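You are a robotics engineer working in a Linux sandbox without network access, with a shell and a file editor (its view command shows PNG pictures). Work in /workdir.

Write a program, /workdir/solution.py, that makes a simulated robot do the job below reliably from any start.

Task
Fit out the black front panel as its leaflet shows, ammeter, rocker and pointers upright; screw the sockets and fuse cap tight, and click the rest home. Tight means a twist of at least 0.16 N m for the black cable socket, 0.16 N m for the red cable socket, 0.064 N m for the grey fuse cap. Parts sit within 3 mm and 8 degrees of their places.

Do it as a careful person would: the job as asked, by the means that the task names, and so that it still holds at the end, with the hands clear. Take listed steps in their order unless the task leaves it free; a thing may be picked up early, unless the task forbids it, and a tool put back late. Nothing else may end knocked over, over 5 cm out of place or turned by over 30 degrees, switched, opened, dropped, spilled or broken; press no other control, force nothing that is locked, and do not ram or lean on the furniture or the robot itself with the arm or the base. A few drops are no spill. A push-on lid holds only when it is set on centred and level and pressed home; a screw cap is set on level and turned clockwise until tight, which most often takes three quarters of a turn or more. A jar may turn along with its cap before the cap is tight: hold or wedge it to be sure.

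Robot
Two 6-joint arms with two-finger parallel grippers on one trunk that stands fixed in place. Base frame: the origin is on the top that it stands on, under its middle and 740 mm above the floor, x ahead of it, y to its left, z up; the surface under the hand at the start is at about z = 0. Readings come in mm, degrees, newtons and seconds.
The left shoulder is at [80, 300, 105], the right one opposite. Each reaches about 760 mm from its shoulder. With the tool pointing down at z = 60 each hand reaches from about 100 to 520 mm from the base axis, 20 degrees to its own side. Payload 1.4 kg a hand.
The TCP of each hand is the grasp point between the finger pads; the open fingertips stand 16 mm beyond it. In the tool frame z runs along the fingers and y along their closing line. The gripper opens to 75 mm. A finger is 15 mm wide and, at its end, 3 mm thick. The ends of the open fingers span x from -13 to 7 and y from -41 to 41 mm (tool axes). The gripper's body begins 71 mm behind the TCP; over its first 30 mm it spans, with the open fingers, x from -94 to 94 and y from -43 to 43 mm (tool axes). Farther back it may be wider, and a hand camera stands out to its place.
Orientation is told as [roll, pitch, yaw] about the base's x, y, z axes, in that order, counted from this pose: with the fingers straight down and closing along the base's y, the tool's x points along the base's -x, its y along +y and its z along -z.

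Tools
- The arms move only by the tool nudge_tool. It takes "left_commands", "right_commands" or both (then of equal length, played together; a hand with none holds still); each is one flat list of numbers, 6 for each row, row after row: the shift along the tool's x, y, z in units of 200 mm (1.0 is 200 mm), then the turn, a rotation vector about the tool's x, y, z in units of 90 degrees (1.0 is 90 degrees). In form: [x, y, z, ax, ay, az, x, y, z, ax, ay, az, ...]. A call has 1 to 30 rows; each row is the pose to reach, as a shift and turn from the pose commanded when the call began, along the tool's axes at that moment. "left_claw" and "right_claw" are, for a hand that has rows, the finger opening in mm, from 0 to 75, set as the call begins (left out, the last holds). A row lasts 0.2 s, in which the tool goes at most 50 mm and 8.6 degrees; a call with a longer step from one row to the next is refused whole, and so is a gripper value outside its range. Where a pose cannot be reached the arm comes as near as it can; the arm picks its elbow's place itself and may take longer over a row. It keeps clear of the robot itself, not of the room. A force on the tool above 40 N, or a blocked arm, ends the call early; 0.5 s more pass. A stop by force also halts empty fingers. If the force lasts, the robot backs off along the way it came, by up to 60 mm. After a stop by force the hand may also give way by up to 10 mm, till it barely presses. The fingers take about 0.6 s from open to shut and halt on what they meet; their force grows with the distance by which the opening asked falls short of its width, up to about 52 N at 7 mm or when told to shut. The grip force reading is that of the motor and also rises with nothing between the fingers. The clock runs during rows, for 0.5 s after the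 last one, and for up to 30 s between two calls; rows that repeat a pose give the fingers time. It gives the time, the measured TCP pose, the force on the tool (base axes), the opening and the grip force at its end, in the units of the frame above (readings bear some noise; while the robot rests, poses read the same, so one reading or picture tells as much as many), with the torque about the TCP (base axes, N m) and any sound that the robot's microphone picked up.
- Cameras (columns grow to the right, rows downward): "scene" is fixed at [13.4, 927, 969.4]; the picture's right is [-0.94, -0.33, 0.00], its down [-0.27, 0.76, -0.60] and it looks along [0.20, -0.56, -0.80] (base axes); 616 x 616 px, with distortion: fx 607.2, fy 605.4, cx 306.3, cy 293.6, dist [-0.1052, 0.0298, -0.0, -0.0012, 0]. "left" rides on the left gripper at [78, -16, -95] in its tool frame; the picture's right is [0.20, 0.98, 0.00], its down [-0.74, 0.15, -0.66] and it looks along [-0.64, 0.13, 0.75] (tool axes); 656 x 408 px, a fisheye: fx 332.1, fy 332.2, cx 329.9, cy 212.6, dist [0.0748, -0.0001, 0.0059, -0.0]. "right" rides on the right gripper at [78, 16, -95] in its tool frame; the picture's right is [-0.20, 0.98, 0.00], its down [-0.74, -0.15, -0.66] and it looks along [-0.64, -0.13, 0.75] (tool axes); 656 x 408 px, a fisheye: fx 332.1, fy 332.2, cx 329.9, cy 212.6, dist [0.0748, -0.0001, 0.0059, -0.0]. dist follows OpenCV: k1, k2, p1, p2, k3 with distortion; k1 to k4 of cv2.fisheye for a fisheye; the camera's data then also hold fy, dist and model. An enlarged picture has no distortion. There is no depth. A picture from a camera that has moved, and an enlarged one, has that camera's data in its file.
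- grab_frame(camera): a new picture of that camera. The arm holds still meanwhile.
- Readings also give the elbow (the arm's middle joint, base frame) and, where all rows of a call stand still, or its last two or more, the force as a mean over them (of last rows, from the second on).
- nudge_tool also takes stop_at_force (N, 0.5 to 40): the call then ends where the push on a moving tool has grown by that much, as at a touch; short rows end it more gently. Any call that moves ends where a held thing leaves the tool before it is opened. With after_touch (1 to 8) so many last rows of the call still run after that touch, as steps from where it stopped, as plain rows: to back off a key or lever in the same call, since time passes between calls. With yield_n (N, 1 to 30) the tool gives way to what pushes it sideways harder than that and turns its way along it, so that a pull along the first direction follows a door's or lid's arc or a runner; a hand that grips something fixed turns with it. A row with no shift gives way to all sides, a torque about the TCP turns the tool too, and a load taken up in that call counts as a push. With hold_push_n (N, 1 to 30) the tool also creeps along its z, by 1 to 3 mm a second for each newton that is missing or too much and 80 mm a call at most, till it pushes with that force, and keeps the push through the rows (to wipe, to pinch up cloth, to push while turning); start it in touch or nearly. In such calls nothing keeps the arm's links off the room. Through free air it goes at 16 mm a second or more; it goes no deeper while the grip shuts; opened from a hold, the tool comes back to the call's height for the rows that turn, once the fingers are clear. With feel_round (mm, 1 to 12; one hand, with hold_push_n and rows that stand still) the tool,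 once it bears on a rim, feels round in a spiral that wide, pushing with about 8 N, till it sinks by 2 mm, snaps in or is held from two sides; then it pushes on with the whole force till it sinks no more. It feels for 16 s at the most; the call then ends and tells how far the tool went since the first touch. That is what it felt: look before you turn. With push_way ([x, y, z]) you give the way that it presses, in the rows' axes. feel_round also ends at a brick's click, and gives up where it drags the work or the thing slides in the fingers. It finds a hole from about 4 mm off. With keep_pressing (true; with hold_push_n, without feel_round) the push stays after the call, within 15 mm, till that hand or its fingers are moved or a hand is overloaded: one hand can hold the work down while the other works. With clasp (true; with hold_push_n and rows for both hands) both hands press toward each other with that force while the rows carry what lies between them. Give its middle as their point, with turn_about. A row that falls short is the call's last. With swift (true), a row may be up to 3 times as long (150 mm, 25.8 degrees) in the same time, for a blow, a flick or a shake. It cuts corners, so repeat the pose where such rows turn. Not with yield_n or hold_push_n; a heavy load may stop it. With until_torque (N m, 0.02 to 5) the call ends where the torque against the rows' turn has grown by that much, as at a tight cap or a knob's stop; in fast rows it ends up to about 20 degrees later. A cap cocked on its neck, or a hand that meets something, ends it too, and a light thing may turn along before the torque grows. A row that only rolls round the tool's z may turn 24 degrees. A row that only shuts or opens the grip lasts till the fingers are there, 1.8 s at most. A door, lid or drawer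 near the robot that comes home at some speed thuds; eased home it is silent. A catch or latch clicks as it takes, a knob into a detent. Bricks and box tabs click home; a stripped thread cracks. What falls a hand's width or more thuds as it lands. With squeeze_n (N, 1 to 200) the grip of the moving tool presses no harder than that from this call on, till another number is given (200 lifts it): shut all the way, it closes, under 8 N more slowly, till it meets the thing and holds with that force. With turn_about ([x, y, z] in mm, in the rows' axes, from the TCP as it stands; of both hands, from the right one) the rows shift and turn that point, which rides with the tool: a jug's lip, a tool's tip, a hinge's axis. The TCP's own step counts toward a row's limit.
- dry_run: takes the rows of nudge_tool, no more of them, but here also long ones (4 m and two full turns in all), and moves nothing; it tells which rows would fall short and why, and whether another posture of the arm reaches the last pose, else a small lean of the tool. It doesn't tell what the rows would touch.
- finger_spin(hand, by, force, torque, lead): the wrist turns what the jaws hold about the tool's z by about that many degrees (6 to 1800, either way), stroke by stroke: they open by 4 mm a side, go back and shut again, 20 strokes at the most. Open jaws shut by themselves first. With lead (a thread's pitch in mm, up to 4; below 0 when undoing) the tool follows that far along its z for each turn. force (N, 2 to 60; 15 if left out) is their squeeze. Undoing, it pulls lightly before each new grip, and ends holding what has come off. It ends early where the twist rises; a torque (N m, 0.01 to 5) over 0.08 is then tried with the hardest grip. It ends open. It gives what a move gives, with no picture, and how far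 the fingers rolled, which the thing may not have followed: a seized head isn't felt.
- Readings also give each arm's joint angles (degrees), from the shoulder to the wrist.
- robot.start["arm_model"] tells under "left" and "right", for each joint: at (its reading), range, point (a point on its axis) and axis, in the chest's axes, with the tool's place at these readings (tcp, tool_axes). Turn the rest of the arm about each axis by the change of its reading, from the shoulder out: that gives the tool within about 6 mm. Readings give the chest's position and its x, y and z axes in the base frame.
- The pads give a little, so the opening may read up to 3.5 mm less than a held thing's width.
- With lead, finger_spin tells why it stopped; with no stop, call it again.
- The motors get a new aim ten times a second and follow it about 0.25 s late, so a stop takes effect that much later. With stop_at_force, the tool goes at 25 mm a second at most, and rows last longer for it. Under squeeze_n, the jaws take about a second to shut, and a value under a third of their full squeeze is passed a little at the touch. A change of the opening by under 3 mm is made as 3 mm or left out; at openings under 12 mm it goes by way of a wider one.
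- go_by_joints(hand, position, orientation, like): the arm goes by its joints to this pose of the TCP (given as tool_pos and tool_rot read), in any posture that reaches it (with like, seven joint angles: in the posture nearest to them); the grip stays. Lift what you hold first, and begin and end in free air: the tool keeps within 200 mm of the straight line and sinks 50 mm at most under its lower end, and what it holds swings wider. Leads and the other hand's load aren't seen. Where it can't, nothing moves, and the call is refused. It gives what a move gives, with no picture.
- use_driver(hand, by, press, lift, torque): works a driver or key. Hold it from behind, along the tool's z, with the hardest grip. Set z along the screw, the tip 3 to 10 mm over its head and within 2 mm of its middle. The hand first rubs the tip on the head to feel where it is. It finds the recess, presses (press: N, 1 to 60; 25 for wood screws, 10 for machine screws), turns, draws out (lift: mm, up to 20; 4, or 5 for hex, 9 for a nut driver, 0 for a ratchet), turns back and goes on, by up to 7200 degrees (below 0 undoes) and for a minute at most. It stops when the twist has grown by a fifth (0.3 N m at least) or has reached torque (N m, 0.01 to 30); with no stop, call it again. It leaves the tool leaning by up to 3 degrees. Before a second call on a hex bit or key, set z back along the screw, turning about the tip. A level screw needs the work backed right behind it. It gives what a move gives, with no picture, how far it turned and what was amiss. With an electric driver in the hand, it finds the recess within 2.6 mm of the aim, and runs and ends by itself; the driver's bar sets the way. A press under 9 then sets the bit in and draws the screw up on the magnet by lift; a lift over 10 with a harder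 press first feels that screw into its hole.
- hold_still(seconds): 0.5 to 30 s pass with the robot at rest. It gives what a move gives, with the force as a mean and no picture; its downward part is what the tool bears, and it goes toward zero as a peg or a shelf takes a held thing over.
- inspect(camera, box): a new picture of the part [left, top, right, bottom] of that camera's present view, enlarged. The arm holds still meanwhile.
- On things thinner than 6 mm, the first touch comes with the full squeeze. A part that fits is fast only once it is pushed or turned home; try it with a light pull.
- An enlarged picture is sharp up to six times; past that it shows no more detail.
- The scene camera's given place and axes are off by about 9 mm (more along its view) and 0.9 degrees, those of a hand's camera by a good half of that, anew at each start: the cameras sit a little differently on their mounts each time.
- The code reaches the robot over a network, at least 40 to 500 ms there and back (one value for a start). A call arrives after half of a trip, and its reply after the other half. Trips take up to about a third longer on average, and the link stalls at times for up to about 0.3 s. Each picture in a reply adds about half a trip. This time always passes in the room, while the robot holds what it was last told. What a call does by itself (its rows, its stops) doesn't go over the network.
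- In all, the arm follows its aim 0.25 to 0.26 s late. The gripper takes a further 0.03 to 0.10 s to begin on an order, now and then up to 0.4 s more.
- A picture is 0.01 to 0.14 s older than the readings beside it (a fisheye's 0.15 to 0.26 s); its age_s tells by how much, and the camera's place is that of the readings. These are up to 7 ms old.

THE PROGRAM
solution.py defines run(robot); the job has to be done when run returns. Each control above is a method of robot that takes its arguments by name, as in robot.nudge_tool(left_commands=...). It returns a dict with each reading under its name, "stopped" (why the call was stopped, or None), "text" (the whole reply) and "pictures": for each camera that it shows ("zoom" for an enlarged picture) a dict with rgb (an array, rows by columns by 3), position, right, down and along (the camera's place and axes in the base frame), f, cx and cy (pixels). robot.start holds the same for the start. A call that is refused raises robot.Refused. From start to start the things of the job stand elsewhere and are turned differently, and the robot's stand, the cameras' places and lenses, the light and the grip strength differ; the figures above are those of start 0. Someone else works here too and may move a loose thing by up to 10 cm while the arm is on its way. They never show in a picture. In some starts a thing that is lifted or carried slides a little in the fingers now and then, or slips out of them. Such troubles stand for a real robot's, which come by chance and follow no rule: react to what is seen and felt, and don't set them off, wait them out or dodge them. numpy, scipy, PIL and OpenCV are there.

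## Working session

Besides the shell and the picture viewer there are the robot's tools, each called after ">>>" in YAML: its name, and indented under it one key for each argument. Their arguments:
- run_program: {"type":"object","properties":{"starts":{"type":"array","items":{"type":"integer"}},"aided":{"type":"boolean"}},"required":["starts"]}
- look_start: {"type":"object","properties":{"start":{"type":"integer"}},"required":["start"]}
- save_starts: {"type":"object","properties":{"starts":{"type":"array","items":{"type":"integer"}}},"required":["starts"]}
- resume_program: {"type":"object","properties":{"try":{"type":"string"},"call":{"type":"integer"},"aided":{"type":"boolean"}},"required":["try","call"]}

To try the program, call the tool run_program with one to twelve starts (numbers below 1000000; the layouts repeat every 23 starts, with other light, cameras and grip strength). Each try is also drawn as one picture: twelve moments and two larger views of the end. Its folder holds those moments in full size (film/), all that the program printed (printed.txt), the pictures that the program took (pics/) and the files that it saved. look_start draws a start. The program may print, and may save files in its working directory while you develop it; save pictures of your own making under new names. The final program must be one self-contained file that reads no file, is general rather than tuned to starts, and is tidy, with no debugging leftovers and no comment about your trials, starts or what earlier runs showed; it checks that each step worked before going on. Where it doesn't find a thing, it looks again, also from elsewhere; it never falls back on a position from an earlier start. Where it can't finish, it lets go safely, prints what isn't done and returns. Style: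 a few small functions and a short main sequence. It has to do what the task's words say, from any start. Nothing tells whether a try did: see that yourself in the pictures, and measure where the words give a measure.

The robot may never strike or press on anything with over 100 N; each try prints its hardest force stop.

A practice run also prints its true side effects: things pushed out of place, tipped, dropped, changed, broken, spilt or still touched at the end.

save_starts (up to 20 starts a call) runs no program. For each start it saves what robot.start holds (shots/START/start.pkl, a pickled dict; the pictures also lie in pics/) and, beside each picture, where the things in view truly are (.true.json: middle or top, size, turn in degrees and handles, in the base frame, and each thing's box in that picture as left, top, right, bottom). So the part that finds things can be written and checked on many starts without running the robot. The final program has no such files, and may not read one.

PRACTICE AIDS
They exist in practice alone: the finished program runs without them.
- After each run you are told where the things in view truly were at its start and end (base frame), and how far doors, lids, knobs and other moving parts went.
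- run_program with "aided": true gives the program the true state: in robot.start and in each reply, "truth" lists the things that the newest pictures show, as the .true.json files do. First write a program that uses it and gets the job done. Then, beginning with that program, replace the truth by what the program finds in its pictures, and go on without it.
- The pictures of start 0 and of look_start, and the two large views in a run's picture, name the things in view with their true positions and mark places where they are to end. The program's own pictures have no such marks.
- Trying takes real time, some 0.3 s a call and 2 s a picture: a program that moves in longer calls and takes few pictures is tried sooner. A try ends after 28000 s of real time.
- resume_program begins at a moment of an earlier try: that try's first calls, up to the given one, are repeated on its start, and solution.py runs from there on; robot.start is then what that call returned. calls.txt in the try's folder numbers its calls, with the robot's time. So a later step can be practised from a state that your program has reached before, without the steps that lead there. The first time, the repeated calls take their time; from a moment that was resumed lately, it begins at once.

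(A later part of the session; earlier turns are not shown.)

```bash
cd /workdir; cat dev/plan.py
```

```text
# ---------------------------------------------------------------- room for the hand

PAD = 12.0  # the point of the pads that takes a part lies this far beyond the TCP


def skin(*solids, step):
    """Points all over the faces of convex solids."""
    points = [weights @ solid[face] for solid in solids for face in ConvexHull(solid).simplices
              for n in [int(np.ptp(solid[face], axis=0).max() / step) + 1]
              for weights in [np.array([(i, j, n - i - j) for i in range(n + 1)
                                        for j in range(n + 1 - i)]) / n]]
    points = np.vstack(points)
    return points[np.unique((points / step * 1.5).round(), axis=0, return_index=True)[1]]


FINGER_SKIN = np.vstack([FINGERS[1].corners] + [
    skin(points, step=step) for (_, points), step in zip(FINGERS[1].solids, (3, 6, 9, 12))])
BODY_SKIN = skin(block(112, 92, -135, -68, -42), block(36, 40, -122, -84, 78, -17),
                 block(60, 30, -130, -95, 35, -17), step=14)
WRIST_SKIN = skin(block(150, 76, -40, 92, 40), step=25)


def hand_points(T, q, opening):
    """Points all over the hand; those away from the fingertips are lowered, for a margin."""
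    finger = FINGER_SKIN + (0, opening / 2, 0)
    hand = np.vstack([finger, finger * (1, -1, 1), BODY_SKIN])
    hand = apply(T, hand) - np.outer(ramp(hand[:, 2], 0, -50), (0, 0, 5))
    return np.vstack([hand, apply(links(q)[3], WRIST_SKIN)])


class Relief:
    """The heights of all that stands on the table, save one part, tightly and with room to spare."""

    CORNER = np.array([-200, -300])

    def __init__(self, bench, part):
        self.offsets = bench.arm.errors[:6]
        things = [(FIXTURE, bench.panel), (STAND, bench.arm.stand)]
        things += [(p.shape, bench.seat(p)) for p in PARTS if p not in bench.loose]
        things += [(p.shape, pose) for p, pose in bench.places.items() if p is not part]
        solids = [apply(pose, points) for shape, pose in things for _, points in shape.solids]
        cells = np.moveaxis(np.mgrid[:1100, :1300, :1], 0, -1)[:, :, 0] + (*self.CORNER, 0)
        heights = np.float32(leaflet_heights(cells, bench.panel, bench.leaflet))
        self.tight = cv2.dilate(self.add(heights, solids), np.ones((3, 3)))
        clutter = [lathe((40, 0), (40, 18)) + place for place in bench.things]
        self.roomy = cv2.dilate(self.add(heights, clutter), np.ones((13, 13)))

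    def add(self, heights, solids):
        drawn = np.zeros_like(heights)
        for points in sorted(solids, key=lambda points: points[:, 2].max()):
            outline = cv2.convexHull(np.int32(points[:, 1::-1] - self.CORNER[::-1] + 0.5))
            cv2.fillConvexPoly(drawn, outline, points[:, 2].max())
        return np.maximum(heights, drawn, out=heights)

    def cells(self, points):
        return tuple(np.clip(points[:, :2] - self.CORNER + 0.5, 0, 1099).astype(int).T)

    def cost(self, T, opening):
        """How awkward a tool pose is; infinite where the hand cannot be."""
        q = joints_for(T)
        slack, room = slack_of(q - self.offsets), own_room(q - self.offsets, opening)
        if slack < 2.5 or room < -2:
            return np.inf
        points = hand_points(T, q, opening)
        cells = self.cells(points)
        if (points[:, 2] - self.tight[cells]).min() < 0.5:
            return np.inf
        crowded = np.mean(points[:, 2] < self.roomy[cells] + 3)
        return 30 * crowded ** 0.5 + max(16 - room, 0) ** 2 / 30 + 15 / slack + 25 / (q[2] - 14)

    def clear_spots(self, panel):
        """The four roomiest places on the panel's part of the table, in easy reach."""
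        spots = np.array([apply(panel, (x, y, -PANEL_TOP))
                          for x in range(-280, 111, 15) for y in range(-300, 201, 15)])
        out = norm(spots[:, :2] - FOOT[:2], axis=1)
        spots = spots[(spots[:, 0] > 100) & (out > 180) & (out < 400) & (norm(spots, axis=1) > 190)]
        room = cv2.distanceTransform(np.uint8(self.roomy == 0), cv2.DIST_L2, 3)[self.cells(spots)]
        for _ in range(4):
            spot, most = spots[room.argmax()], room.max()
            room[norm(spots - spot, axis=1) < 70] = 0
            if most > 24:
                yield spot


# ---------------------------------------------------------------- choosing the way of a part


@dataclass(eq=False)
class Grasp:
    tool: np.ndarray     # the tool's pose on the table
    held: np.ndarray     # the part's pose in the tool, once the fingers have squared it
    opening: float
    cost: float


def hover(T):
    return shift(z=20) @ T @ shift(z=-25)


def hold(height, spin=0, lean=0):
    """A part's pose in the tool, with the pads on its axis at a height."""
    return inv(downward((0, 0, height), spin, lean) @ shift(z=-PAD))


def lean_of(held):
    """How far a held part's foot points toward the camera's side."""
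    return heading(-held[[2, 0], 2])


def swung(held, angle):
    """A hold after the part has swung between the pads."""
    return shift(z=PAD) @ turn(y=angle) @ shift(z=-PAD) @ held


def tipped(angle, tilt):
    """A tilt that lifts the side that lies in the direction of an angle."""
    return turn(z=angle) @ turn(y=-tilt) @ turn(z=-angle)


def folding(part, wall, held):
    """The tool's poses that put a slim part's foot under the panel's edge, rise and end on the panel's side."""
    lean, length = lean_of(held), apply(inv(held), (0, 0, PAD))[2]
    tilt = max(lean - 88, -12)
    out, drop = length * np.sin(np.radians(lean - tilt)), length * np.cos(np.radians(lean - tilt))
    low, high = min(20 + drop, 45), max(length + 14, 42)
    stages = ((out + 10, low, tilt), (out - 7.5, low, tilt), (0.7 * out, high, 0),
              (7, high - 1, 3 * (part.widths[0] - 12)))
    return [wall @ downward((out, 0, up), 0, tilt) @ shift(z=-PAD) for out, up, tilt in stages]


class Plan:
    """The ways to take one part and bring it home, among all that stands on the table."""

    def __init__(self, bench, part):
        self.arm, self.part, self.panel, self.seat = bench.arm, part, bench.panel, bench.seat(part)
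        self.relief, self.known = Relief(bench, part), {}
        self.skin = skin(*(points for _, points in part.shape.solids), step=3)
        self.spots = list(self.relief.clear_spots(bench.panel))

    def once(self, work, T):
        """The result of some work for a pose, kept for poses that differ only by a symmetry."""
        key = work, (T[:3, 2 * (not self.part.mark):].round(2) + 0).tobytes()
            self.known[key] = work(T)

    def grasps(self, pose, leans, place, skew=0, up=0, roll=0.3):
        """The grasps of the part at a pose by a place on it, leaning from that place's z by given angles.

        With skew the fingers come turned and straighten the part; up takes it that much higher;
        roll limits the slope of their closing line."""
        part, pad = self.part, (pose @ place)[:3, 3]
        skewed = shift(*pad) @ turn(z=skew) @ shift(*-pad) @ pose
        for spin in range(0, 360, 90 if part.square or place[2, 2] < 0.5 else 15):
            for lean in leans if abs((pose @ place @ turn(z=spin))[2, 1]) < roll else ():
                tool = shift(z=up) @ skewed @ place @ inv(hold(0, spin, lean))
                if tool[2, 2] < -0.62:
                    cost, opening = self.room(tool, pose)
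                    if cost < np.inf:
                        cost += 0.3 * abs(skew) + 1.5 * up + 7 * np.arccos(min(-tool[2, 2], 1)) + 15 * abs(tool[2, 1])
                        yield Grasp(tool, inv(tool) @ skewed, opening, cost)

    def room(self, tool, pose):
        """The cost and the opening with which the fingers can get round the part at a pose."""
        x, y, z = apply(inv(tool) @ pose, self.skin).T
        between = (z < 17) & (x < 9) & (x > 0.88 * z - 21)
        width = 2 * abs(y[between]).max(initial=0)
        if width > 70 or z[between].min(initial=16) > 10:
            return np.inf, 0
        best = np.inf, 0
        for spare in (4, 8, 14):
            opening = min(width + spare, 75)
            cost = self.relief.cost(tool, opening) + 24 / spare
            if cost == np.inf:
                break
            best = min(best, (cost, opening))
        return best if best[0] < np.inf and self.relief.cost(hover(tool), best[1]) < np.inf else (np.inf, 0)

    def dock(self, held):
        """The cost of the best way to bring the part home in a hold, and its pose there."""
        part, ways = self.part, []
        for yaw in range(0, 1 if part.mark else 360, 15):
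            pose = self.seat @ turn(z=yaw)
            ways.append((max(self.relief.cost(shift(z=up) @ pose @ inv(held), max(part.widths) + 8)
                             for up in (3, part.travel + 10)), pose))
        return min(ways, key=lambda way: way[0])

    def wall(self, held):
        """The cost and the frame of the best place on the panel's sides for swinging the part down."""
        walls = [self.panel @ upright(x, 95 * side, 90 * side, -PANEL_TOP)
                 for side in (1, -1) for x in range(-60, 61, 30)]
        ways = [(max(self.relief.cost(T, 12) for T in folding(self.part, wall, held)[:3]), wall)
                for wall in walls]
        return min(ways, key=lambda way: way[0])

    def askew(self, held):
        return abs(lean_of(held)) > self.part.lean + 8

    def onward(self, held):
        """The cost of going home from a hold without setting the part down."""
        part = self.part
        off = norm(apply(inv(held), (0, 0, PAD)) - (0, 0, part.grip))
        if off > (5.5 if part.slim else 7) or abs(held[1, 2]) > 0.2:
            return np.inf
        if not self.askew(held):
            return self.dock(held)[0]
        if part.slim and 0 < lean_of(held) < 103:
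            return self.wall(held)[0] + self.once(self.onward, hold(part.grip))
        return np.inf

    def direct(self, pose):
        """The cost and the grasp of each way to fit the part from a pose without setting it down."""
        part = self.part
        leans = range(-part.lean, 1 + (95 if part.slim else part.lean), 5)
        return [(grasp.cost + self.once(self.onward, grasp.held), grasp)
                for grasp in self.grasps(pose, leans, shift(z=part.grip))]

    def prospect(self, pose):
        """The cost still to come for the part lying at a pose."""
        costs = [cost for cost, _ in self.direct(pose)]
        if pose[2, 2] < 0.9 and not self.part.slim:
            grasps = self.grasps(pose, range(-55, 56, 5), shift(z=self.part.grip))
            costs += [20 + grasp.cost for grasp in grasps]
        return min([90, *costs])

    def stopover(self, held):
        """The cost of the best way to set the part down, the tool's pose there and the part's."""
        part, ways = self.part, [(np.inf, None, None)]
        side = max(max(tilt) for tilt in part.rests if max(tilt) < 180)

        def landed(spot, yaw, tilt):
            T = downward((0, 0, 0), heading(spot - FOOT) + yaw, tilt) @ held
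            return shift(*spot[:2] - part.middle(T)[:2], -apply(T, part.shape.corners)[:, 2].min()) @ T

        for rest in (0, side, -side):
            tilt = wrap(lean_of(held) - rest) if abs(held[1, 2]) < 0.7 else 0
            short = np.sign(tilt) * np.clip(abs(tilt) - 33, 0, 12)  # it tips the rest of the way
            for spot, yaw in product(self.spots, range(-120, 121, 30)) if abs(tilt) < 62 else ():
                tool = landed(spot, yaw, tilt - short) @ inv(held)
                cost = self.relief.cost(shift(z=5) @ tool, max(part.widths) + 14) + abs(tilt) / 12 + abs(short) / 3
                cost += 30 * (part.slim and not rest)
                if cost < min(way[0] for way in ways):
                    pose = landed(spot, yaw, tilt)
                    outlook = part.resting(*spot[:2], *plain_rest(part, pose, abs(rest)))
                    ways.append((cost + 5 + self.once(self.prospect, outlook), tool, pose))
        return min(ways, key=lambda way: way[0])

    def detours(self, pose, cramped=False):
        """The cost and the grasp of each way to take the part from a pose and set it down elsewhere."""
        part, lying = self.part, pose[2, 2] < 0.9
        middle = shift(z=part.height / 2)
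        places = [(0, shift(z=part.grip)), (6, middle)]
        if lying and part.slim:
            places += [(10, shift(z=4)), (8, middle @ turn(x=90))]
        skews = (0, -15, 15, -30, 30, -45, 45) if part.square or lying else (0,)
        ups = (0, 4, 8) if part.square or not lying else (0, 2, 4) if cramped else (0,)
        ways = [(extra + grasp.cost, grasp) for (extra, place), skew, up in product(places, skews, ups)
                for grasp in self.grasps(pose, range(-180, 180, 5 if skew == up == 0 else 10), place, skew, up,
                                         0.55 if cramped else 0.3)]
        whole = ((cost + self.once(self.stopover, grasp.held)[0], grasp)
                 for cost, grasp in sorted(ways, key=lambda way: way[0]))
        return list(islice((way for way in whole if way[0] < np.inf), 100))

    def choose(self, pose, doubt):
        """The best grasp of the part at a pose; doubt stirs the ranking, for a new try."""
        stir, ways = np.random.default_rng(doubt), []
        for limit, more in ((22, self.direct), (55, self.detours), (np.inf, lambda T: self.detours(T, True))):
            ways = sorted(ways + more(pose), key=lambda way: way[0] + 2 * doubt * stir.random())
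            for cost, grasp in ways:
                if cost < limit and self.arm.can_reach(grasp.opening, hover(grasp.tool), grasp.tool):
                    note("plan", cost, grasp.cost, "lean", lean_of(grasp.held), "tilt", np.degrees(np.arcsin(-grasp.tool[2, 0])), "pad", apply(inv(grasp.held), (0, 0, PAD)), "open", grasp.opening, "direct" if self.onward(grasp.held) < np.inf else "detour")
                    return grasp
        raise Mishap("there is no room to take it")

    def dip(self, home, held, wish):
        """The direction near a wished one, in the part's frame, in which its foot is tipped up."""
        part, rim = self.part, shift(z=self.part.travel) @ home
        return min(range(45, 360, 90) if part.square else range(0, 360, 30),
                   key=lambda angle: abs(wrap(angle - wish)) / 30 + self.relief.cost(
                       rim @ tipped(angle, part.dip) @ inv(held), max(part.widths)))

    def press(self, doubt):
        """The pose of the shut fingers on top of the part in its seat; doubt passes over the best."""
        top = apply(self.seat, (0, 0, self.part.height))
        poses = [downward(top, heading(top - FOOT) + yaw, lean) @ shift(-1.2 - np.clip(lean / 2, -4, 4), 0, -16)
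                 for lean in (0, 5, 10, 15, 20, 25, -10) for yaw in (0, 45, -45, 90, -90)]
        poses.sort(key=lambda T: 8 * np.arccos(min(-T[2, 2], 1)) + self.relief.cost(shift(z=20) @ T, 0)
                   + 20 / max(slack_of(joints_for(pushing(T, top, (0, 0, -35)))), 0.1))
        return next((T for T in poses[doubt:] if self.arm.can_reach(0, T, pushing(T, top, (0, 0, -35)))), poses[0])

    def arc(self, opening):
        """The tool's poses, clockwise, through the widest turn that it can give the part in its seat."""
        pad = apply(self.seat, (0, 0, self.part.grip + 2))
        poses = [downward(pad, heading(pad - FOOT) - yaw) @ shift(z=-PAD) for yaw in range(-112, 113, 8)]
        arcs = groupby(poses, lambda T: self.relief.cost(T, opening) < np.inf and self.arm.can_reach(opening, T))
        return max((list(arc) for free, arc in arcs if free), key=len, default=poses[-5:])


def plain_rest(part, pose, tilt):
    """The yaw, in steps of 15 degrees, and the tilt of a resting pose like the given one."""
    if tilt == 0:
        return 15 * round(heading(pose[:, 0]) / 15) % 90 * part.square, (0, 0)
    tilt = (tilt, 0) if part.square and abs(pose[2, 1]) > 0.7 else (0, tilt)
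    return 15 * round((heading(pose[:, 2]) - heading(turn(*tilt)[:, 2])) / 15) % 360, tilt
```

```bash
cd /workdir; cat dev/job.py
```

```text
# ---------------------------------------------------------------- handling the parts

FIRM, LOOSE = 40, 13  # squeezes: one that holds a part fast, one that lets it swing


class Fitting:
    """The work on one part, from the table to its seat."""

    def __init__(self, bench, part):
        self.bench, self.arm, self.part = bench, bench.arm, part
        self.held, self.sure, self.seated, self.snaps = None, False, False, bench.arm.snaps
        self.misses = self.presses = self.turned = self.steps = 0  # steps: those taken with the present hold
        self.home, self.fix = bench.seat(part), np.eye(4)  # fix: from the plan to what is seen at the seat

    @property
    def pose(self):
        return self.arm.pose @ self.held

    @property
    def rim(self):
        """The part's pose as it first touches its seat."""
        return shift(z=self.part.travel) @ self.home

    @property
    def height(self):
        return (self.pose - self.rim)[2, 3]

    def take(self):
        arm, bench, part = self.arm, self.bench, self.part
        seen = bench.find(part)
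        plan = Plan(bench, part)
        grasp = plan.choose(seen, self.misses)
        arm.travel(hover(grasp.tool), left_claw=grasp.opening)
        tool = bench.confirm(part) @ inv(seen) @ grasp.tool
        arm.move(tool @ shift(z=-22), 2.5)
        arm.move(tool, 1.5, 5)
        off = inv(arm.pose) @ tool
        note("grasp off", six(inv(off)))
        if part.slim and plan.askew(grasp.held) and plan.onward(grasp.held) < np.inf:
            self.pinch()
        else:
            arm.grip(0, squeeze_n=FIRM)
        if arm.width < 4:
            bench.blanks.append(part.middle(seen))
        self.held, self.steps = shift(off[0, 3], 0, off[2, 3]) @ grasp.held, 0
        arm.move(hover(tool))
        self.check()

    def pinch(self):
        """Shuts the fingers lightly; on a thin thing they often overshoot, and then try anew."""
        arm = self.arm
        for attempt in range(5):
            if attempt:
                arm.grip(arm.width + 8)
            arm.grip(0, squeeze_n=LOOSE)
            if arm.heed(arm.robot.hold_still(seconds=1))["left_grip_force"] < 1.5 * LOOSE:
                break

    def check(self, swings=(0, -14, 14)):
        """Measures how the part lies in the fingers, between which it may have slid or swung."""
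        arm, part = self.arm, self.part
        if arm.width < 4:
            raise Mishap("it is not in the hand")
        view, tool = arm.look(part.middle(self.pose), 60), arm.pose
        patch = Patch(view, part.middle(self.pose), part.shape.radius + 25)
        starts = [self.pose]
        for out, swing in product((0, -4, 4), swings):
            poses = [tool @ shift(z=out) @ turn(z=twist) @ swung(self.held, swing) for twist in range(-36, 37, 18)]
            starts.append(best_match(patch, part.shape, poses, tool[:3, :2].T, 7)[1])
        fits = [fit(view, part.shape, start, (2, 2, 2, 2, 4, 2), tool, (3, 2, 1.3, 0.8, 0.5, 0.4)) for start in starts]

        def worth(found):
            """A fit's support; a new hold has to be borne out better, the more so if a round part has swung."""
            swing = abs(wrap(lean_of(inv(tool) @ found[0]) - lean_of(self.held)))
            return found[1] + 0.05 * (found is fits[0]) - 0.12 * ramp(swing, 3, 12) * (not part.square)

        pose, support = max(fits, key=worth)
        pose = oriented(view, part, pose)
        note("in hand", six(inv(self.pose) @ pose), support, "lean", lean_of(inv(arm.pose) @ pose), "pad", apply(inv(pose) @ arm.pose, (0, 0, PAD)))
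        show(view, part.shape, pose, part)
        self.sure = support > 0.3
        if self.sure:
            self.held = inv(tool) @ pose

    def let_go(self):
        """Eases any push, opens the fingers and draws them back."""
        arm = self.arm
        arm.slide(arm.pose)
        arm.grip(arm.width + 12)
        self.held = None
        arm.move(hover(arm.pose))

    def put_down(self):
        arm = self.arm
        _, tool, rest = Plan(self.bench, self.part).stopover(self.held)
        if tool is None:
            raise Mishap("there is no room to set it down")
        arm.travel(shift(z=20) @ tool)
        arm.move(shift(z=7) @ tool, 2)
        arm.slide(shift(z=-4) @ tool)
        note("down off", six(inv(tool) @ arm.pose), "at", self.part.middle(rest), rest[2, 2])
        self.bench.places[self.part] = rest
        self.let_go()

    def fold(self, wall):
        """Swings a slim part in line with the fingers, by the panel's lower edge as a lever."""
        arm, lean = self.arm, lean_of(self.held)
        outside, under, risen, beside = folding(self.part, wall, self.held)
        arm.travel(shift(z=15) @ outside)
        arm.move(outside, 1.5)
        push = wall[:3, :3] * min(4 + 0.6 * arm.reply["left_grip_force"], 16)
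        arm.slide(under, pushing(risen, risen[:3, 3], push @ (-0.15, 0, 0.35)))
        for _ in range(4):
            lag = (risen - arm.pose)[2, 3]
            if lag > 3:
                arm.slide(shift(z=min(lag, 10)) @ arm.aim)
        note("half", apply(inv(wall) @ arm.pose, (0, 0, PAD)), np.degrees(np.arcsin(-arm.pose[2, 0])), arm.reply["left_grip_force"])
        arm.slide(pushing(beside, beside[:3, 3], push @ (-1, 0, 0)))
        note("folded", apply(inv(wall) @ arm.pose, (0, 0, PAD)), np.degrees(np.arcsin(-arm.pose[2, 0])))
        arm.slide(shift(*25 * wall[:3, 0]) @ beside, step=12)
        arm.grip(0, squeeze_n=FIRM)
        self.held = swung(self.held, -lean)
        self.check((0, *range(-28, 50, 8)))

    def bring(self, plan):
        """Holds the part over its seat, and measures both from there."""
        arm, bench, part = self.arm, self.bench, self.part
        _, home = plan.dock(self.held)
        arm.travel(shift(z=part.travel + 14) @ home @ inv(self.held))
        self.check()
        view = arm.look()
        view.screen(part.shape, self.pose)
        panel, support = fit(view, PANEL, bench.panel, (2, 2, 2, 0.5, 0.5, 0.5), reaches=(3, 2, 1.5, 1, 0.5, 0.5))
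        note("local", apply(inv(bench.panel) @ panel, part.seat) - part.seat, six(inv(bench.panel) @ panel)[3:], support)
        if support > 0.4:
            self.fix = panel @ inv(bench.panel)
        self.home = self.fix @ home

    def poised(self, angle, out, up, tilt=0, twist=0, down=0, drag=0):
        """The tool's pose with the part at its seat's rim, set out and tipped by an angle, pushed down and back."""
        way = (self.rim @ turn(z=angle))[:3, 0] * (-1 if self.part.cup else 1)
        pose = shift(*way * out) @ shift(z=up) @ self.rim @ turn(z=twist) @ tipped(angle, tilt)
        return pushing(pose @ inv(self.held), pose[:3, 3], (0, 0, -down) - drag * way)

    def dip(self, angle):
        """Dips one edge of the part in, draws it to the wall and rights it."""
        arm, part, at = self.arm, self.part, partial(self.poised, angle)
        aside, pull = (5.0, 4.0) if part.square else (1.0, 1.8) if part.cup else (2.0, 1.8)
        arm.move(at(aside, 9, part.dip), 1.0)
        arm.slide(at(aside, -5, part.dip))
        note("dipped", angle, six(inv(self.rim) @ self.pose))
        up = self.height
        arm.slide(at(aside, up, part.dip, down=2.5), at(0, up, part.dip, down=2.5, drag=pull),
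                  at(0, up - 2, down=3, drag=pull),
                  *(at(0, up - 3, -1, twist, 3.5, 0.7 * pull) for twist in (2.5, -2.5, 0)))
        note("wiggled", angle, six(inv(self.rim) @ self.pose))

    def stir(self):
        """While the part bears on the rim, wobbles it round in a widening spiral."""
        up = self.height - 1.5
        for steps in np.arange(60).reshape(-1, 6):
            if self.height > -3:
                self.arm.follow([self.poised(30 * k, -0.8 - k / 19, up, 4, (3 + k / 20) * np.sin(1.9 * k), 2.5)
                                 for k in steps], True)
                note("stirred", steps[0], six(inv(self.rim) @ self.pose))

    def sink(self):
        """Lets the part sink under a light push, as long as it does."""
        for _ in range(4):
            up = self.height
            self.arm.slide(*(self.poised(0, 0, up - 3, 0, twist, 4) for twist in (1.5, -1.5, 0)))
            note("sunk", 0, six(inv(self.rim) @ self.pose))
            if up - self.height < 2 or self.height < 4 - self.part.travel:
                break
        self.arm.slide(self.poised(0, 0, self.height, down=1))
        note("eased", 0, six(inv(self.rim) @ self.pose))

    def enter(self, plan):
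        """Sets the part into its seat, and lets go only if it has sunk in."""
        self.dip(plan.dip(self.home, self.held, 137 * self.misses))
        self.sink()
        if self.height > -3:
            self.stir()
            self.sink()
        if self.height > -self.part.travel / 2 or norm((self.pose - self.rim)[:2, 3]) > 4:
            self.arm.slide(shift(z=12 - self.height) @ self.arm.pose)
            raise Mishap("it did not go in")
        self.seated = True
        self.bench.places.pop(self.part, None)
        self.let_go()

    def press(self):
        """Presses the part with the shut fingers, harder each time; tells whether it is home."""
        arm, tool = self.arm, self.fix @ Plan(self.bench, self.part).press(self.presses)
        top = apply(self.home, (0, 0, self.part.height))
        self.presses += 1
        arm.travel(shift(z=22) @ tool, left_claw=0)
        arm.move(shift(z=12) @ tool, 1.5)
        arm.slide(shift(z=-6) @ tool)
        note("touch", six(inv(tool) @ arm.pose))
        touch, forces = shift(z=(arm.pose - tool)[2, 3]) @ tool, [2]
        for force in (20, 27, 33, 38):
            forces = [*np.arange(forces[-1], force, 1.5), force, force]
            arm.follow([pushing(touch, top, (0, 0, -f)) for f in forces], True)
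            note("pressed", force, six(inv(tool) @ arm.pose))
            if arm.snaps > self.snaps:
                break
        arm.follow([pushing(touch, top, (0, 0, -f)) for f in np.arange(force, 0, -5)] + [shift(z=12) @ touch], True)
        arm.move(hover(tool))
        return arm.snaps > self.snaps or not self.part.catch and self.sits()

    def screw(self):
        """Turns the part clockwise, stroke by stroke; tells whether it ran down its thread and got tight."""
        arm, part, opening = self.arm, self.part, self.part.widths[0] + 14
        arc = [self.fix @ T for T in Plan(self.bench, part).arc(opening)]
        note("arc", len(arc))
        arm.travel(hover(arc[0]), left_claw=opening)
        arm.move(arc[0] @ shift(z=-18), 2)
        for _ in range(160 // len(arc) + 2):
            arm.move(arc[0], 1.5)
            arm.grip(0, squeeze_n=FIRM)
            if abs(arm.width - part.widths[0]) > 4:
                break
            for k in range(3, len(arc), 3):
                arm.follow([pushing(T, T[:3, 3], (0, 0, -4)) for T in arc[k - 2:k + 1]], True)
                if self.twist > part.twist + 0.04:
                    break
            self.turned += 8 * k
            note("stroke", k, self.twist, six(inv(arc[k]) @ arm.pose))
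            if self.twist > part.twist + 0.04 and self.snug(min(8 * (len(arc) - k - 1), 24)):
                self.let_go()
                return self.turned > 180
            arm.slide(arm.pose)
            arm.grip(opening)
            arm.follow(arc[k::-1])
        self.let_go()
        return False

    @property
    def twist(self):
        return self.arm.reply["left_torque"][2]

    def snug(self, room):
        """Turns on in small steps with the hardest grip, till the twist is clear of the asked one and of friction."""
        arm, start, enough = self.arm, self.arm.aim, 1.6 * self.part.twist + 0.16
        for angle in np.arange(0, room, 1.5):
            if self.twist < enough:
                arm.follow([start @ turn(z=angle)] * 3, True, left_claw=0, squeeze_n=200)
                note("snug", angle, self.twist)
        return self.twist >= enough

    def sits(self):
        """Looks whether the part is in its seat."""
        arm, part = self.arm, self.part
        arm.travel(gaze(part.middle(self.home), 190), left_claw=75)
        view = arm.look(part.middle(self.home), 50)
        view.screens.append((PANEL, self.fix @ self.bench.panel))
        pose, support = fit(view, part.shape, self.home, (1, 1, 3, 2, 2, 3), reaches=(3, 2, 1, 0.5, 0.4))
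        note("seen", six(inv(self.home) @ pose), support)
        show(view, part.shape, pose, part)
        return support > 0.3 and norm((pose - self.home)[:2, 3]) < 3

    def advance(self):
        """Takes the next step; tells whether the part is home and fast."""
        part = self.part
        if self.seated:
            if self.screw() if part.twist else self.press():
                return True
            self.seated = self.sits()
            raise Mishap("it is not fast")
        if self.held is None:
            self.take()
        plan = Plan(self.bench, part)
        self.steps += 1
        if self.steps > 4 or not self.sure or plan.onward(self.held) >= plan.stopover(self.held)[0]:
            self.put_down()
        elif plan.askew(self.held):
            self.fold(plan.wall(self.held)[1])
        else:
            self.bring(plan)
            if not plan.askew(self.held):
                self.enter(plan)
        return False

    def recover(self):
        """Gets the hand clear after a mishap, and notes whether it still holds the part."""
        arm = self.arm
        self.misses += 1
        if self.seated:
            self.held = None
            arm.grip(arm.width + 12)
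        arm.follow([shift(z=up) @ arm.pose for up in (10, 25, 25, 25)])
        if self.held is not None and arm.width < 4:
            place = self.part.middle(self.pose)
            self.bench.places[self.part] = self.part.resting(*place[:2], 0, (0, 0), self.bench.floor(place))
            self.held = None
            self.seated = norm((place - self.home[:3, 3])[:2]) < 12 and self.sits()

    def complete(self):
        """Works the part home, trying again after each mishap; tells whether it got there."""
        for _ in range(80):
            try:
                if self.advance():
                    self.bench.loose.remove(self.part)
                    return True
            except FAULTS as fault:
                note("MISHAP", fault)
                print(f"Setback with the {self.part.name}: {fault}")
                with suppress(*FAULTS):
                    self.recover()
                self.misses += 9 * isinstance(fault, Lost)
                if self.misses > 19:
                    break
        if self.held is not None:
            with suppress(*FAULTS):
                self.put_down()
        return False
```

```bash
cd /workdir; cat dev/bench.py dev/main.py
```

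```text
# ---------------------------------------------------------------- the loose parts on the table

FLAT = np.eye(3)[:2]
ON_TABLE = (4, 4, 0.7, 1, 1, 10)
TABLE = np.stack(np.meshgrid(np.arange(20, 700, 4.0), np.arange(-180, 820, 4.0), 12.0,
                             indexing="ij"), -1)[:, :, 0]
# Bearing and range from the arm's foot, then the stance of the look.
SURVEY = [(-50, 200, 280, -5), (-42, 420, 350, 10), (-15, 470, 350, 10), (15, 260, 330, 0, -20, 90),
          (45, 430, 350, 10), (65, 220, 280, -5), (0, 170, 280, -5)]
VANTAGES = [(0, 0, 0), (0, 0, 45), (0, 0, -45), (0, 18, 0), (0, -18, 0), (0, 0, 90), (0, 0, -90),
            (-15, 0, 0), (-15, 0, 60), (-15, 0, -60)]
LEAFLET_SLOPE = 1.95


def outlooks(panel, swing):
    """The tool poses for a survey: over the open table, and along the panel's two sides."""
    poses = [gaze(apply(upright(*FOOT[:2], bearing + swing), (out, 0, 0)), *stance)
             for bearing, out, *stance in SURVEY]
    for place, side in ((3, -1), (5, 1)):
        target = apply(panel, (30, 140 * side, -PANEL_TOP))
        poses.insert(place, gaze(target, 300, 0, 0, swing - 12 * side - heading(target - FOOT)))
    return poses


def find_leaflet(views, panel):
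    """The middle of the foot of the white leaflet behind the panel, from the light inside its rim."""
    rim = [(up / LEAFLET_SLOPE, 210 * side, up, 0, -side, 0) for side in (1, -1) for up in range(6, 150, 6)]
    rim += [(0, y, 0, 0.46, 0, 0.89) for y in range(-200, 201, 16)]
    edge, inward = np.hsplit(np.array(rim), 2)
    poses = [panel @ upright(*place, -PANEL_TOP)
             for place in product(range(129, 170, 3), range(-60, 121, 3), range(-4, 5))]
    points = np.array([apply(T, np.vstack([edge + 3 * inward, edge - 3 * inward])) for T in poses])
    score = 0
    for view in views:
        u = view.pixels(points)
        inside, outside = np.hsplit(np.log((view.sample(u).min(2) + 5) / view.table.min()), 2)
        seen = np.minimum(*np.hsplit(view.sample(u, view.clear), 2))
        score += (seen * ramp(inside, -0.4, -0.1) * np.clip(inside - outside, -0.05, 0.15)).sum(1)
    return poses[np.argmax(score)]


def leaflet_heights(points, panel, leaflet):
    """How high the panel's leaflet, and that of the next station, stand over places on the table."""
    ours, theirs = (apply(inv(T), points) for T in (leaflet, panel @ shift(160, -575)))
    return np.maximum(*(np.clip(LEAFLET_SLOPE * (p[..., 0] + 6), 0, 270) * (abs(p[..., 1]) < 215)
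                        for p in (ours, theirs)))


def things_in(views, panel, leaflet):
    """The places on the table where most views show something other than its plain top."""
    busy = []
    for view in views:
        image = np.sqrt(view.rgb / view.table + 0.05)
        size = int(view.lens["f"] / 16) | 1
        plain = cv2.medianBlur(np.uint8(np.clip(image * 150, 0, 255)), 2 * size + 1) / 150
        odd = np.float32(ramp(norm(image - plain, axis=2), 0.05, 0.3)) * view.clear
        odd, u = cv2.GaussianBlur(odd, (0, 0), size / 7), view.pixels(TABLE)
        seen = (norm(TABLE - view.camera[:3, 3], axis=2) < 520) & (view.sample(u, view.clear) > 0.9)
        busy.append(np.ma.masked_where(~seen, view.sample(u, odd)))
    busy = np.ma.median(np.ma.stack(busy), 0).filled(0)
    x, y, _ = np.moveaxis(apply(inv(panel), TABLE), -1, 0)
    busy[(abs(x) < 133) & (abs(y) < 117) | (leaflet_heights(TABLE, panel, leaflet) > 0)] = 0
    busy = cv2.GaussianBlur(busy, (0, 0), 1.5)
    return TABLE[(busy == cv2.dilate(busy, np.ones((7, 7)))) & (busy > 0.05)]


def best_match(patch, shape, poses, axes=FLAT, reach=25):
    return max((patch.match(shape, pose, axes, reach) for pose in poses), key=lambda pair: pair[0])


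def identify(views, place, parts, wanted, reach=25):
    """For each part, how well it suits the thing at a place, and its pose there."""
    def worth(view):
        rings = view.pixels(place + lathe((12, 0), (40, 0)))[None]
        return view.scale(shift(*place)) * (view.sample(rings, view.clear).mean() - 0.3)

    patches = [Patch(view, place, 47 + reach) for view in sorted(views, key=worth)[:-4:-1] if worth(view) > 0]
    shown = {hue for hue in HUES for patch in patches if patch.colours[hue].sum() > 20}
    for part in parts if patches else ():
        if part.hue and part.hue not in shown:
            continue
        for tilt in part.rests if part is wanted else part.rests[:part.usual]:
            poses = part.lies(*place[:2], tilt, views[0].floor)
            for first in patches[:2]:
                score, pose = best_match(first, part.shape, poses, reach=max(reach, part.shape.radius))
                scores = [patch.match(part.shape, pose, FLAT, 6)[0] for patch in patches if patch is not first]
                yield np.mean([score, *scores]), part, oriented(first.view, part, pose)


def oriented(view, part, pose):
    """The pose, turned about the part's own axis to where its mark shows best."""
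    if not part.mark or pose[2, 2] < 0.4:
        return pose
    step = 90 * len(set(part.widths)) if part.square else 1
    poses = [pose @ turn(z=angle) for angle in range(0, 360, step)]
    light, dark = (view.sample(view.pixels(np.array([apply(T, points) for T in poses]))).min(2).mean(1)
                   for points in part.mark)
    pose = poses[np.argmax(light - dark)]
    return pose if part.square else pose @ turn(z=slant(view, pose, np.array(part.mark[0])))


def slant(view, pose, pointer):
    """The angle between the white line of a pointer and the points that should lie along it."""
    across = np.linspace(-3.2, 3.2, 41)
    light = view.sample(view.pixels(apply(pose, pointer[:, None] + np.outer(across, (0, 1, 0))))).min(2)
    light = ramp((light - light.min(1)[:, None]) / (np.ptp(light, axis=1)[:, None] + 1), 0.3, 0.7) + 1e-6
    slope = np.polyfit(pointer[:, 0], light @ across / light.sum(1), 1)[0]
    return np.clip(np.degrees(slope), -15, 15)


class Bench:
    """What is known of the table: the panel, the leaflet, the parts still loose and other things."""

    def __init__(self, arm, panel):
        self.arm, self.panel, self.leaflet = arm, panel, None
        self.loose, self.places, self.things, self.guesses = list(PARTS), {}, [], []
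        self.blanks = []  # one place for each time that the hand went for a part in vain
        arm.fence = panel[0, 3] + 115

    def look(self, target=None, radius=60):
        """A view of the table without the fixture, or a close one of the fixture without the fitted parts."""
        view = self.arm.look(target, radius)
        view.cover(STAND, self.arm.stand)
        view.cover(UPPER_ARM, self.arm.upper_arm)
        view.floor = 0.0 if target is None else self.floor(target)
        if view.floor:
            view.screens.append((FIXTURE, self.panel))
            for part in PARTS:
                view.cover(HOLE, self.panel @ shift(*part.seat[:2]))
                if part not in self.loose:
                    view.screen(part.shape, self.seat(part))
        else:
            view.screen(FIXTURE, self.panel)
        return view

    def seat(self, part):
        return self.panel @ shift(*part.seat)

    def hides(self, eye, points):
        """For each point, whether the panel or the rack stands between it and an eye."""
        back = inv(self.panel)
        return FIXTURE.hits(apply(back, eye), apply(back, points)).min(0) < 1

    def floor(self, place):
        """The height of the table, or of the fixture, at a place."""
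        x, y, _ = apply(inv(self.panel), place)
        share = FIXTURE.hits(np.array([x, y, 100 - PANEL_TOP]), np.array([[x, y, -PANEL_TOP]])).min()
        return round(100 * max(1 - share, 0))

    def possible(self, match):
        """Whether a match lets its part lie on something, off the seats and where the hand went in vain."""
        _, part, pose = match
        middle, low = part.middle(pose), apply(pose, part.shape.corners)[:, 2].min()
        floor, blanks = self.floor(middle), sum(norm((middle - place)[:2]) < 15 for place in self.blanks)
        seated = any(norm((middle - self.seat(p)[:3, 3])[:2]) < p.widths[0] / 2 + 4 for p in PARTS)
        return abs(low - floor) < 3 and not seated and blanks < (1 if floor else 3)

    def search_panel(self, part):
        """Guesses at where a part lies if it has fallen onto the panel."""
        for x, y in product((-60, 45), (-45, 45)):
            place = apply(self.panel, (x, y - 25 * (x > 0) * (y > 0), 12))
            self.arm.travel(gaze(place, 240), left_claw=75)
            yield from identify([self.look(place, 100)], place, [part], part, 70)

    def survey(self, wanted=None, swing=0):
        """Looks over the whole table and notes which part each thing on it may be.

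        With a swing it looks from other angles, and for the wanted part on the panel too."""
        views = []
        for pose in outlooks(self.panel, swing):
            self.arm.travel(pose, left_claw=0)
            views.append(self.look())
        self.leaflet = find_leaflet(views, self.panel)
        note("leaflet", six(inv(self.panel) @ self.leaflet))
        self.things, self.places = things_in(views, self.panel, self.leaflet), {}
        ours = [place for place in self.things if apply(inv(self.panel), place)[1] > -385]
        matches = [match for place in ours for match in identify(views, place, self.loose, wanted)]
        if swing:
            matches += self.search_panel(wanted)
        self.guesses = list(filter(self.possible, matches))
        self.assign()

    def assign(self):
        """Gives each loose part that has no place the best of the guesses left."""
        for score, part, pose in sorted(self.guesses, key=lambda match: -match[0]):
            taken = [p.middle(T) for p, T in self.places.items()]
            free = all(norm(part.middle(pose) - place) > 22 for place in taken)
            if score > 0.13 and free and part in self.loose and part not in self.places:
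                self.places[part] = pose
                note("guess", part.name, score, part.middle(pose), pose[2, 2], heading(pose[:, 0]))
        taken = [p.middle(T) for p, T in self.places.items()]
        self.things = [place for place in self.things if all(norm(place - p) > 48 for p in taken)]

    def vantage(self, part, attempt):
        """The tool pose from which a part shows best; each new attempt passes over one more."""
        pose, relief = self.places[part], Relief(self, part)
        corners = apply(pose, part.shape.corners * (1.3, 1.3, 1)) + (0, 0, 2)

        def cost(T):
            eye = apply(T, CAMERA)
            hidden = self.hides(eye, corners) | (SHOULDER.hits(eye, corners).min(0) < 1)
            return min(relief.cost(T, 75), 99) + 8 * (1 + T[2, 2]) + abs(T[2, 1]) + 40 * hidden.mean()

        poses = sorted((gaze(part.middle(pose), 230, *stance) for stance in VANTAGES), key=cost)
        return next((T for T in poses[attempt:] + poses[:attempt] if self.arm.can_reach(75, T)), poses[0])

    def measure(self, part, attempt):
        """Takes a close look at a part; where it is not, that place is given up."""
        self.arm.travel(self.vantage(part, attempt), left_claw=75)
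        place = part.middle(self.places.pop(part))
        self.guesses = [(score, p, T) for score, p, T in self.guesses
                        if p is not part or norm(p.middle(T) - place) > 25]
        view = self.look(place)
        found = list(filter(self.possible, identify([view], place, [part] if view.floor else self.loose, part)))
        note("measure", part.name, [(p.name, round(float(s), 2)) for s, p, _ in sorted(found, key=lambda m: -m[0])[:3]])
        least = max([0.21, *(0.85 * score for score, _, _ in found)])
        starts = [shift(*part.middle(pose)) @ turn(z=yaw) @ shift(*-part.middle(pose)) @ pose
                  for score, seen, pose in found if seen is part and score > least for yaw in (0, -6, 6)]
        pose, support = max([(None, 0), *(fit(view, part.shape, start, ON_TABLE) for start in starts)],
                            key=lambda pair: pair[1])
        if support > 0.25:
            self.places[part] = oriented(view, part, pose)
            note("  at", apply(inv(self.panel), part.middle(pose)), "low", apply(pose, part.shape.corners)[:, 2].min(), "tilt", pose[2, 2], "yaw", heading(self.places[part][:, 0]), support)
            show(view, part.shape, self.places[part], part)
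        return part in self.places

    def confirm(self, part):
        """The pose of a part, seen from just over it if it shows; it must not have moved much."""
        pose = self.places[part]
        view = self.look(part.middle(pose))
        view.screens.append((SHOULDER, np.eye(4)))
        note("shows", view.shows(apply(pose, part.shape.corners)).mean())
        if view.shows(apply(pose, part.shape.corners)).mean() < 0.45:
            return pose
        score, pose = Patch(view, part.middle(pose), 72).match(part.shape, pose, FLAT, 12)
        pose, support = fit(view, part.shape, pose, ON_TABLE)
        note("confirm", part.middle(pose) - part.middle(self.places[part]), six(inv(self.places[part]) @ pose)[3:], score, support)
        show(view, part.shape, pose, part)
        if score < (0.1 if part.hue and not view.floor else 0.15) or support < 0.2:
            self.blanks.append(part.middle(self.places[part]))
            raise Mishap("it is not where it was")
        self.places[part] = pose
        return pose

    def find(self, part):
        """Looks at the places where a part may be, and over the whole table when they run out."""
        for attempt, swing in enumerate((None, 0, 12, -12)):
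            if swing is not None:
                self.survey(part, swing)
            for _ in range(4 + 6 * attempt):
                if part in self.places and self.measure(part, attempt):
                    return self.places[part]
                self.assign()
        self.blanks = []
        raise Lost("it is not to be found")
# ---------------------------------------------------------------- the job


def run(robot):
    arm, left = Arm(robot), PARTS
    try:
        bench = Bench(arm, find_panel(arm))
        bench.survey()
        left = bench.loose
        while left and Fitting(bench, left[0]).complete():
            pass
    except FAULTS as fault:
        print(f"Stopped: {fault}")
    with suppress(*FAULTS):
        arm.travel(downward(FOOT + (240, 0, 70), 0), left_claw=75)
    print("Not fitted: " + ", ".join(part.name for part in left) if left else "The panel is fitted out.")
```

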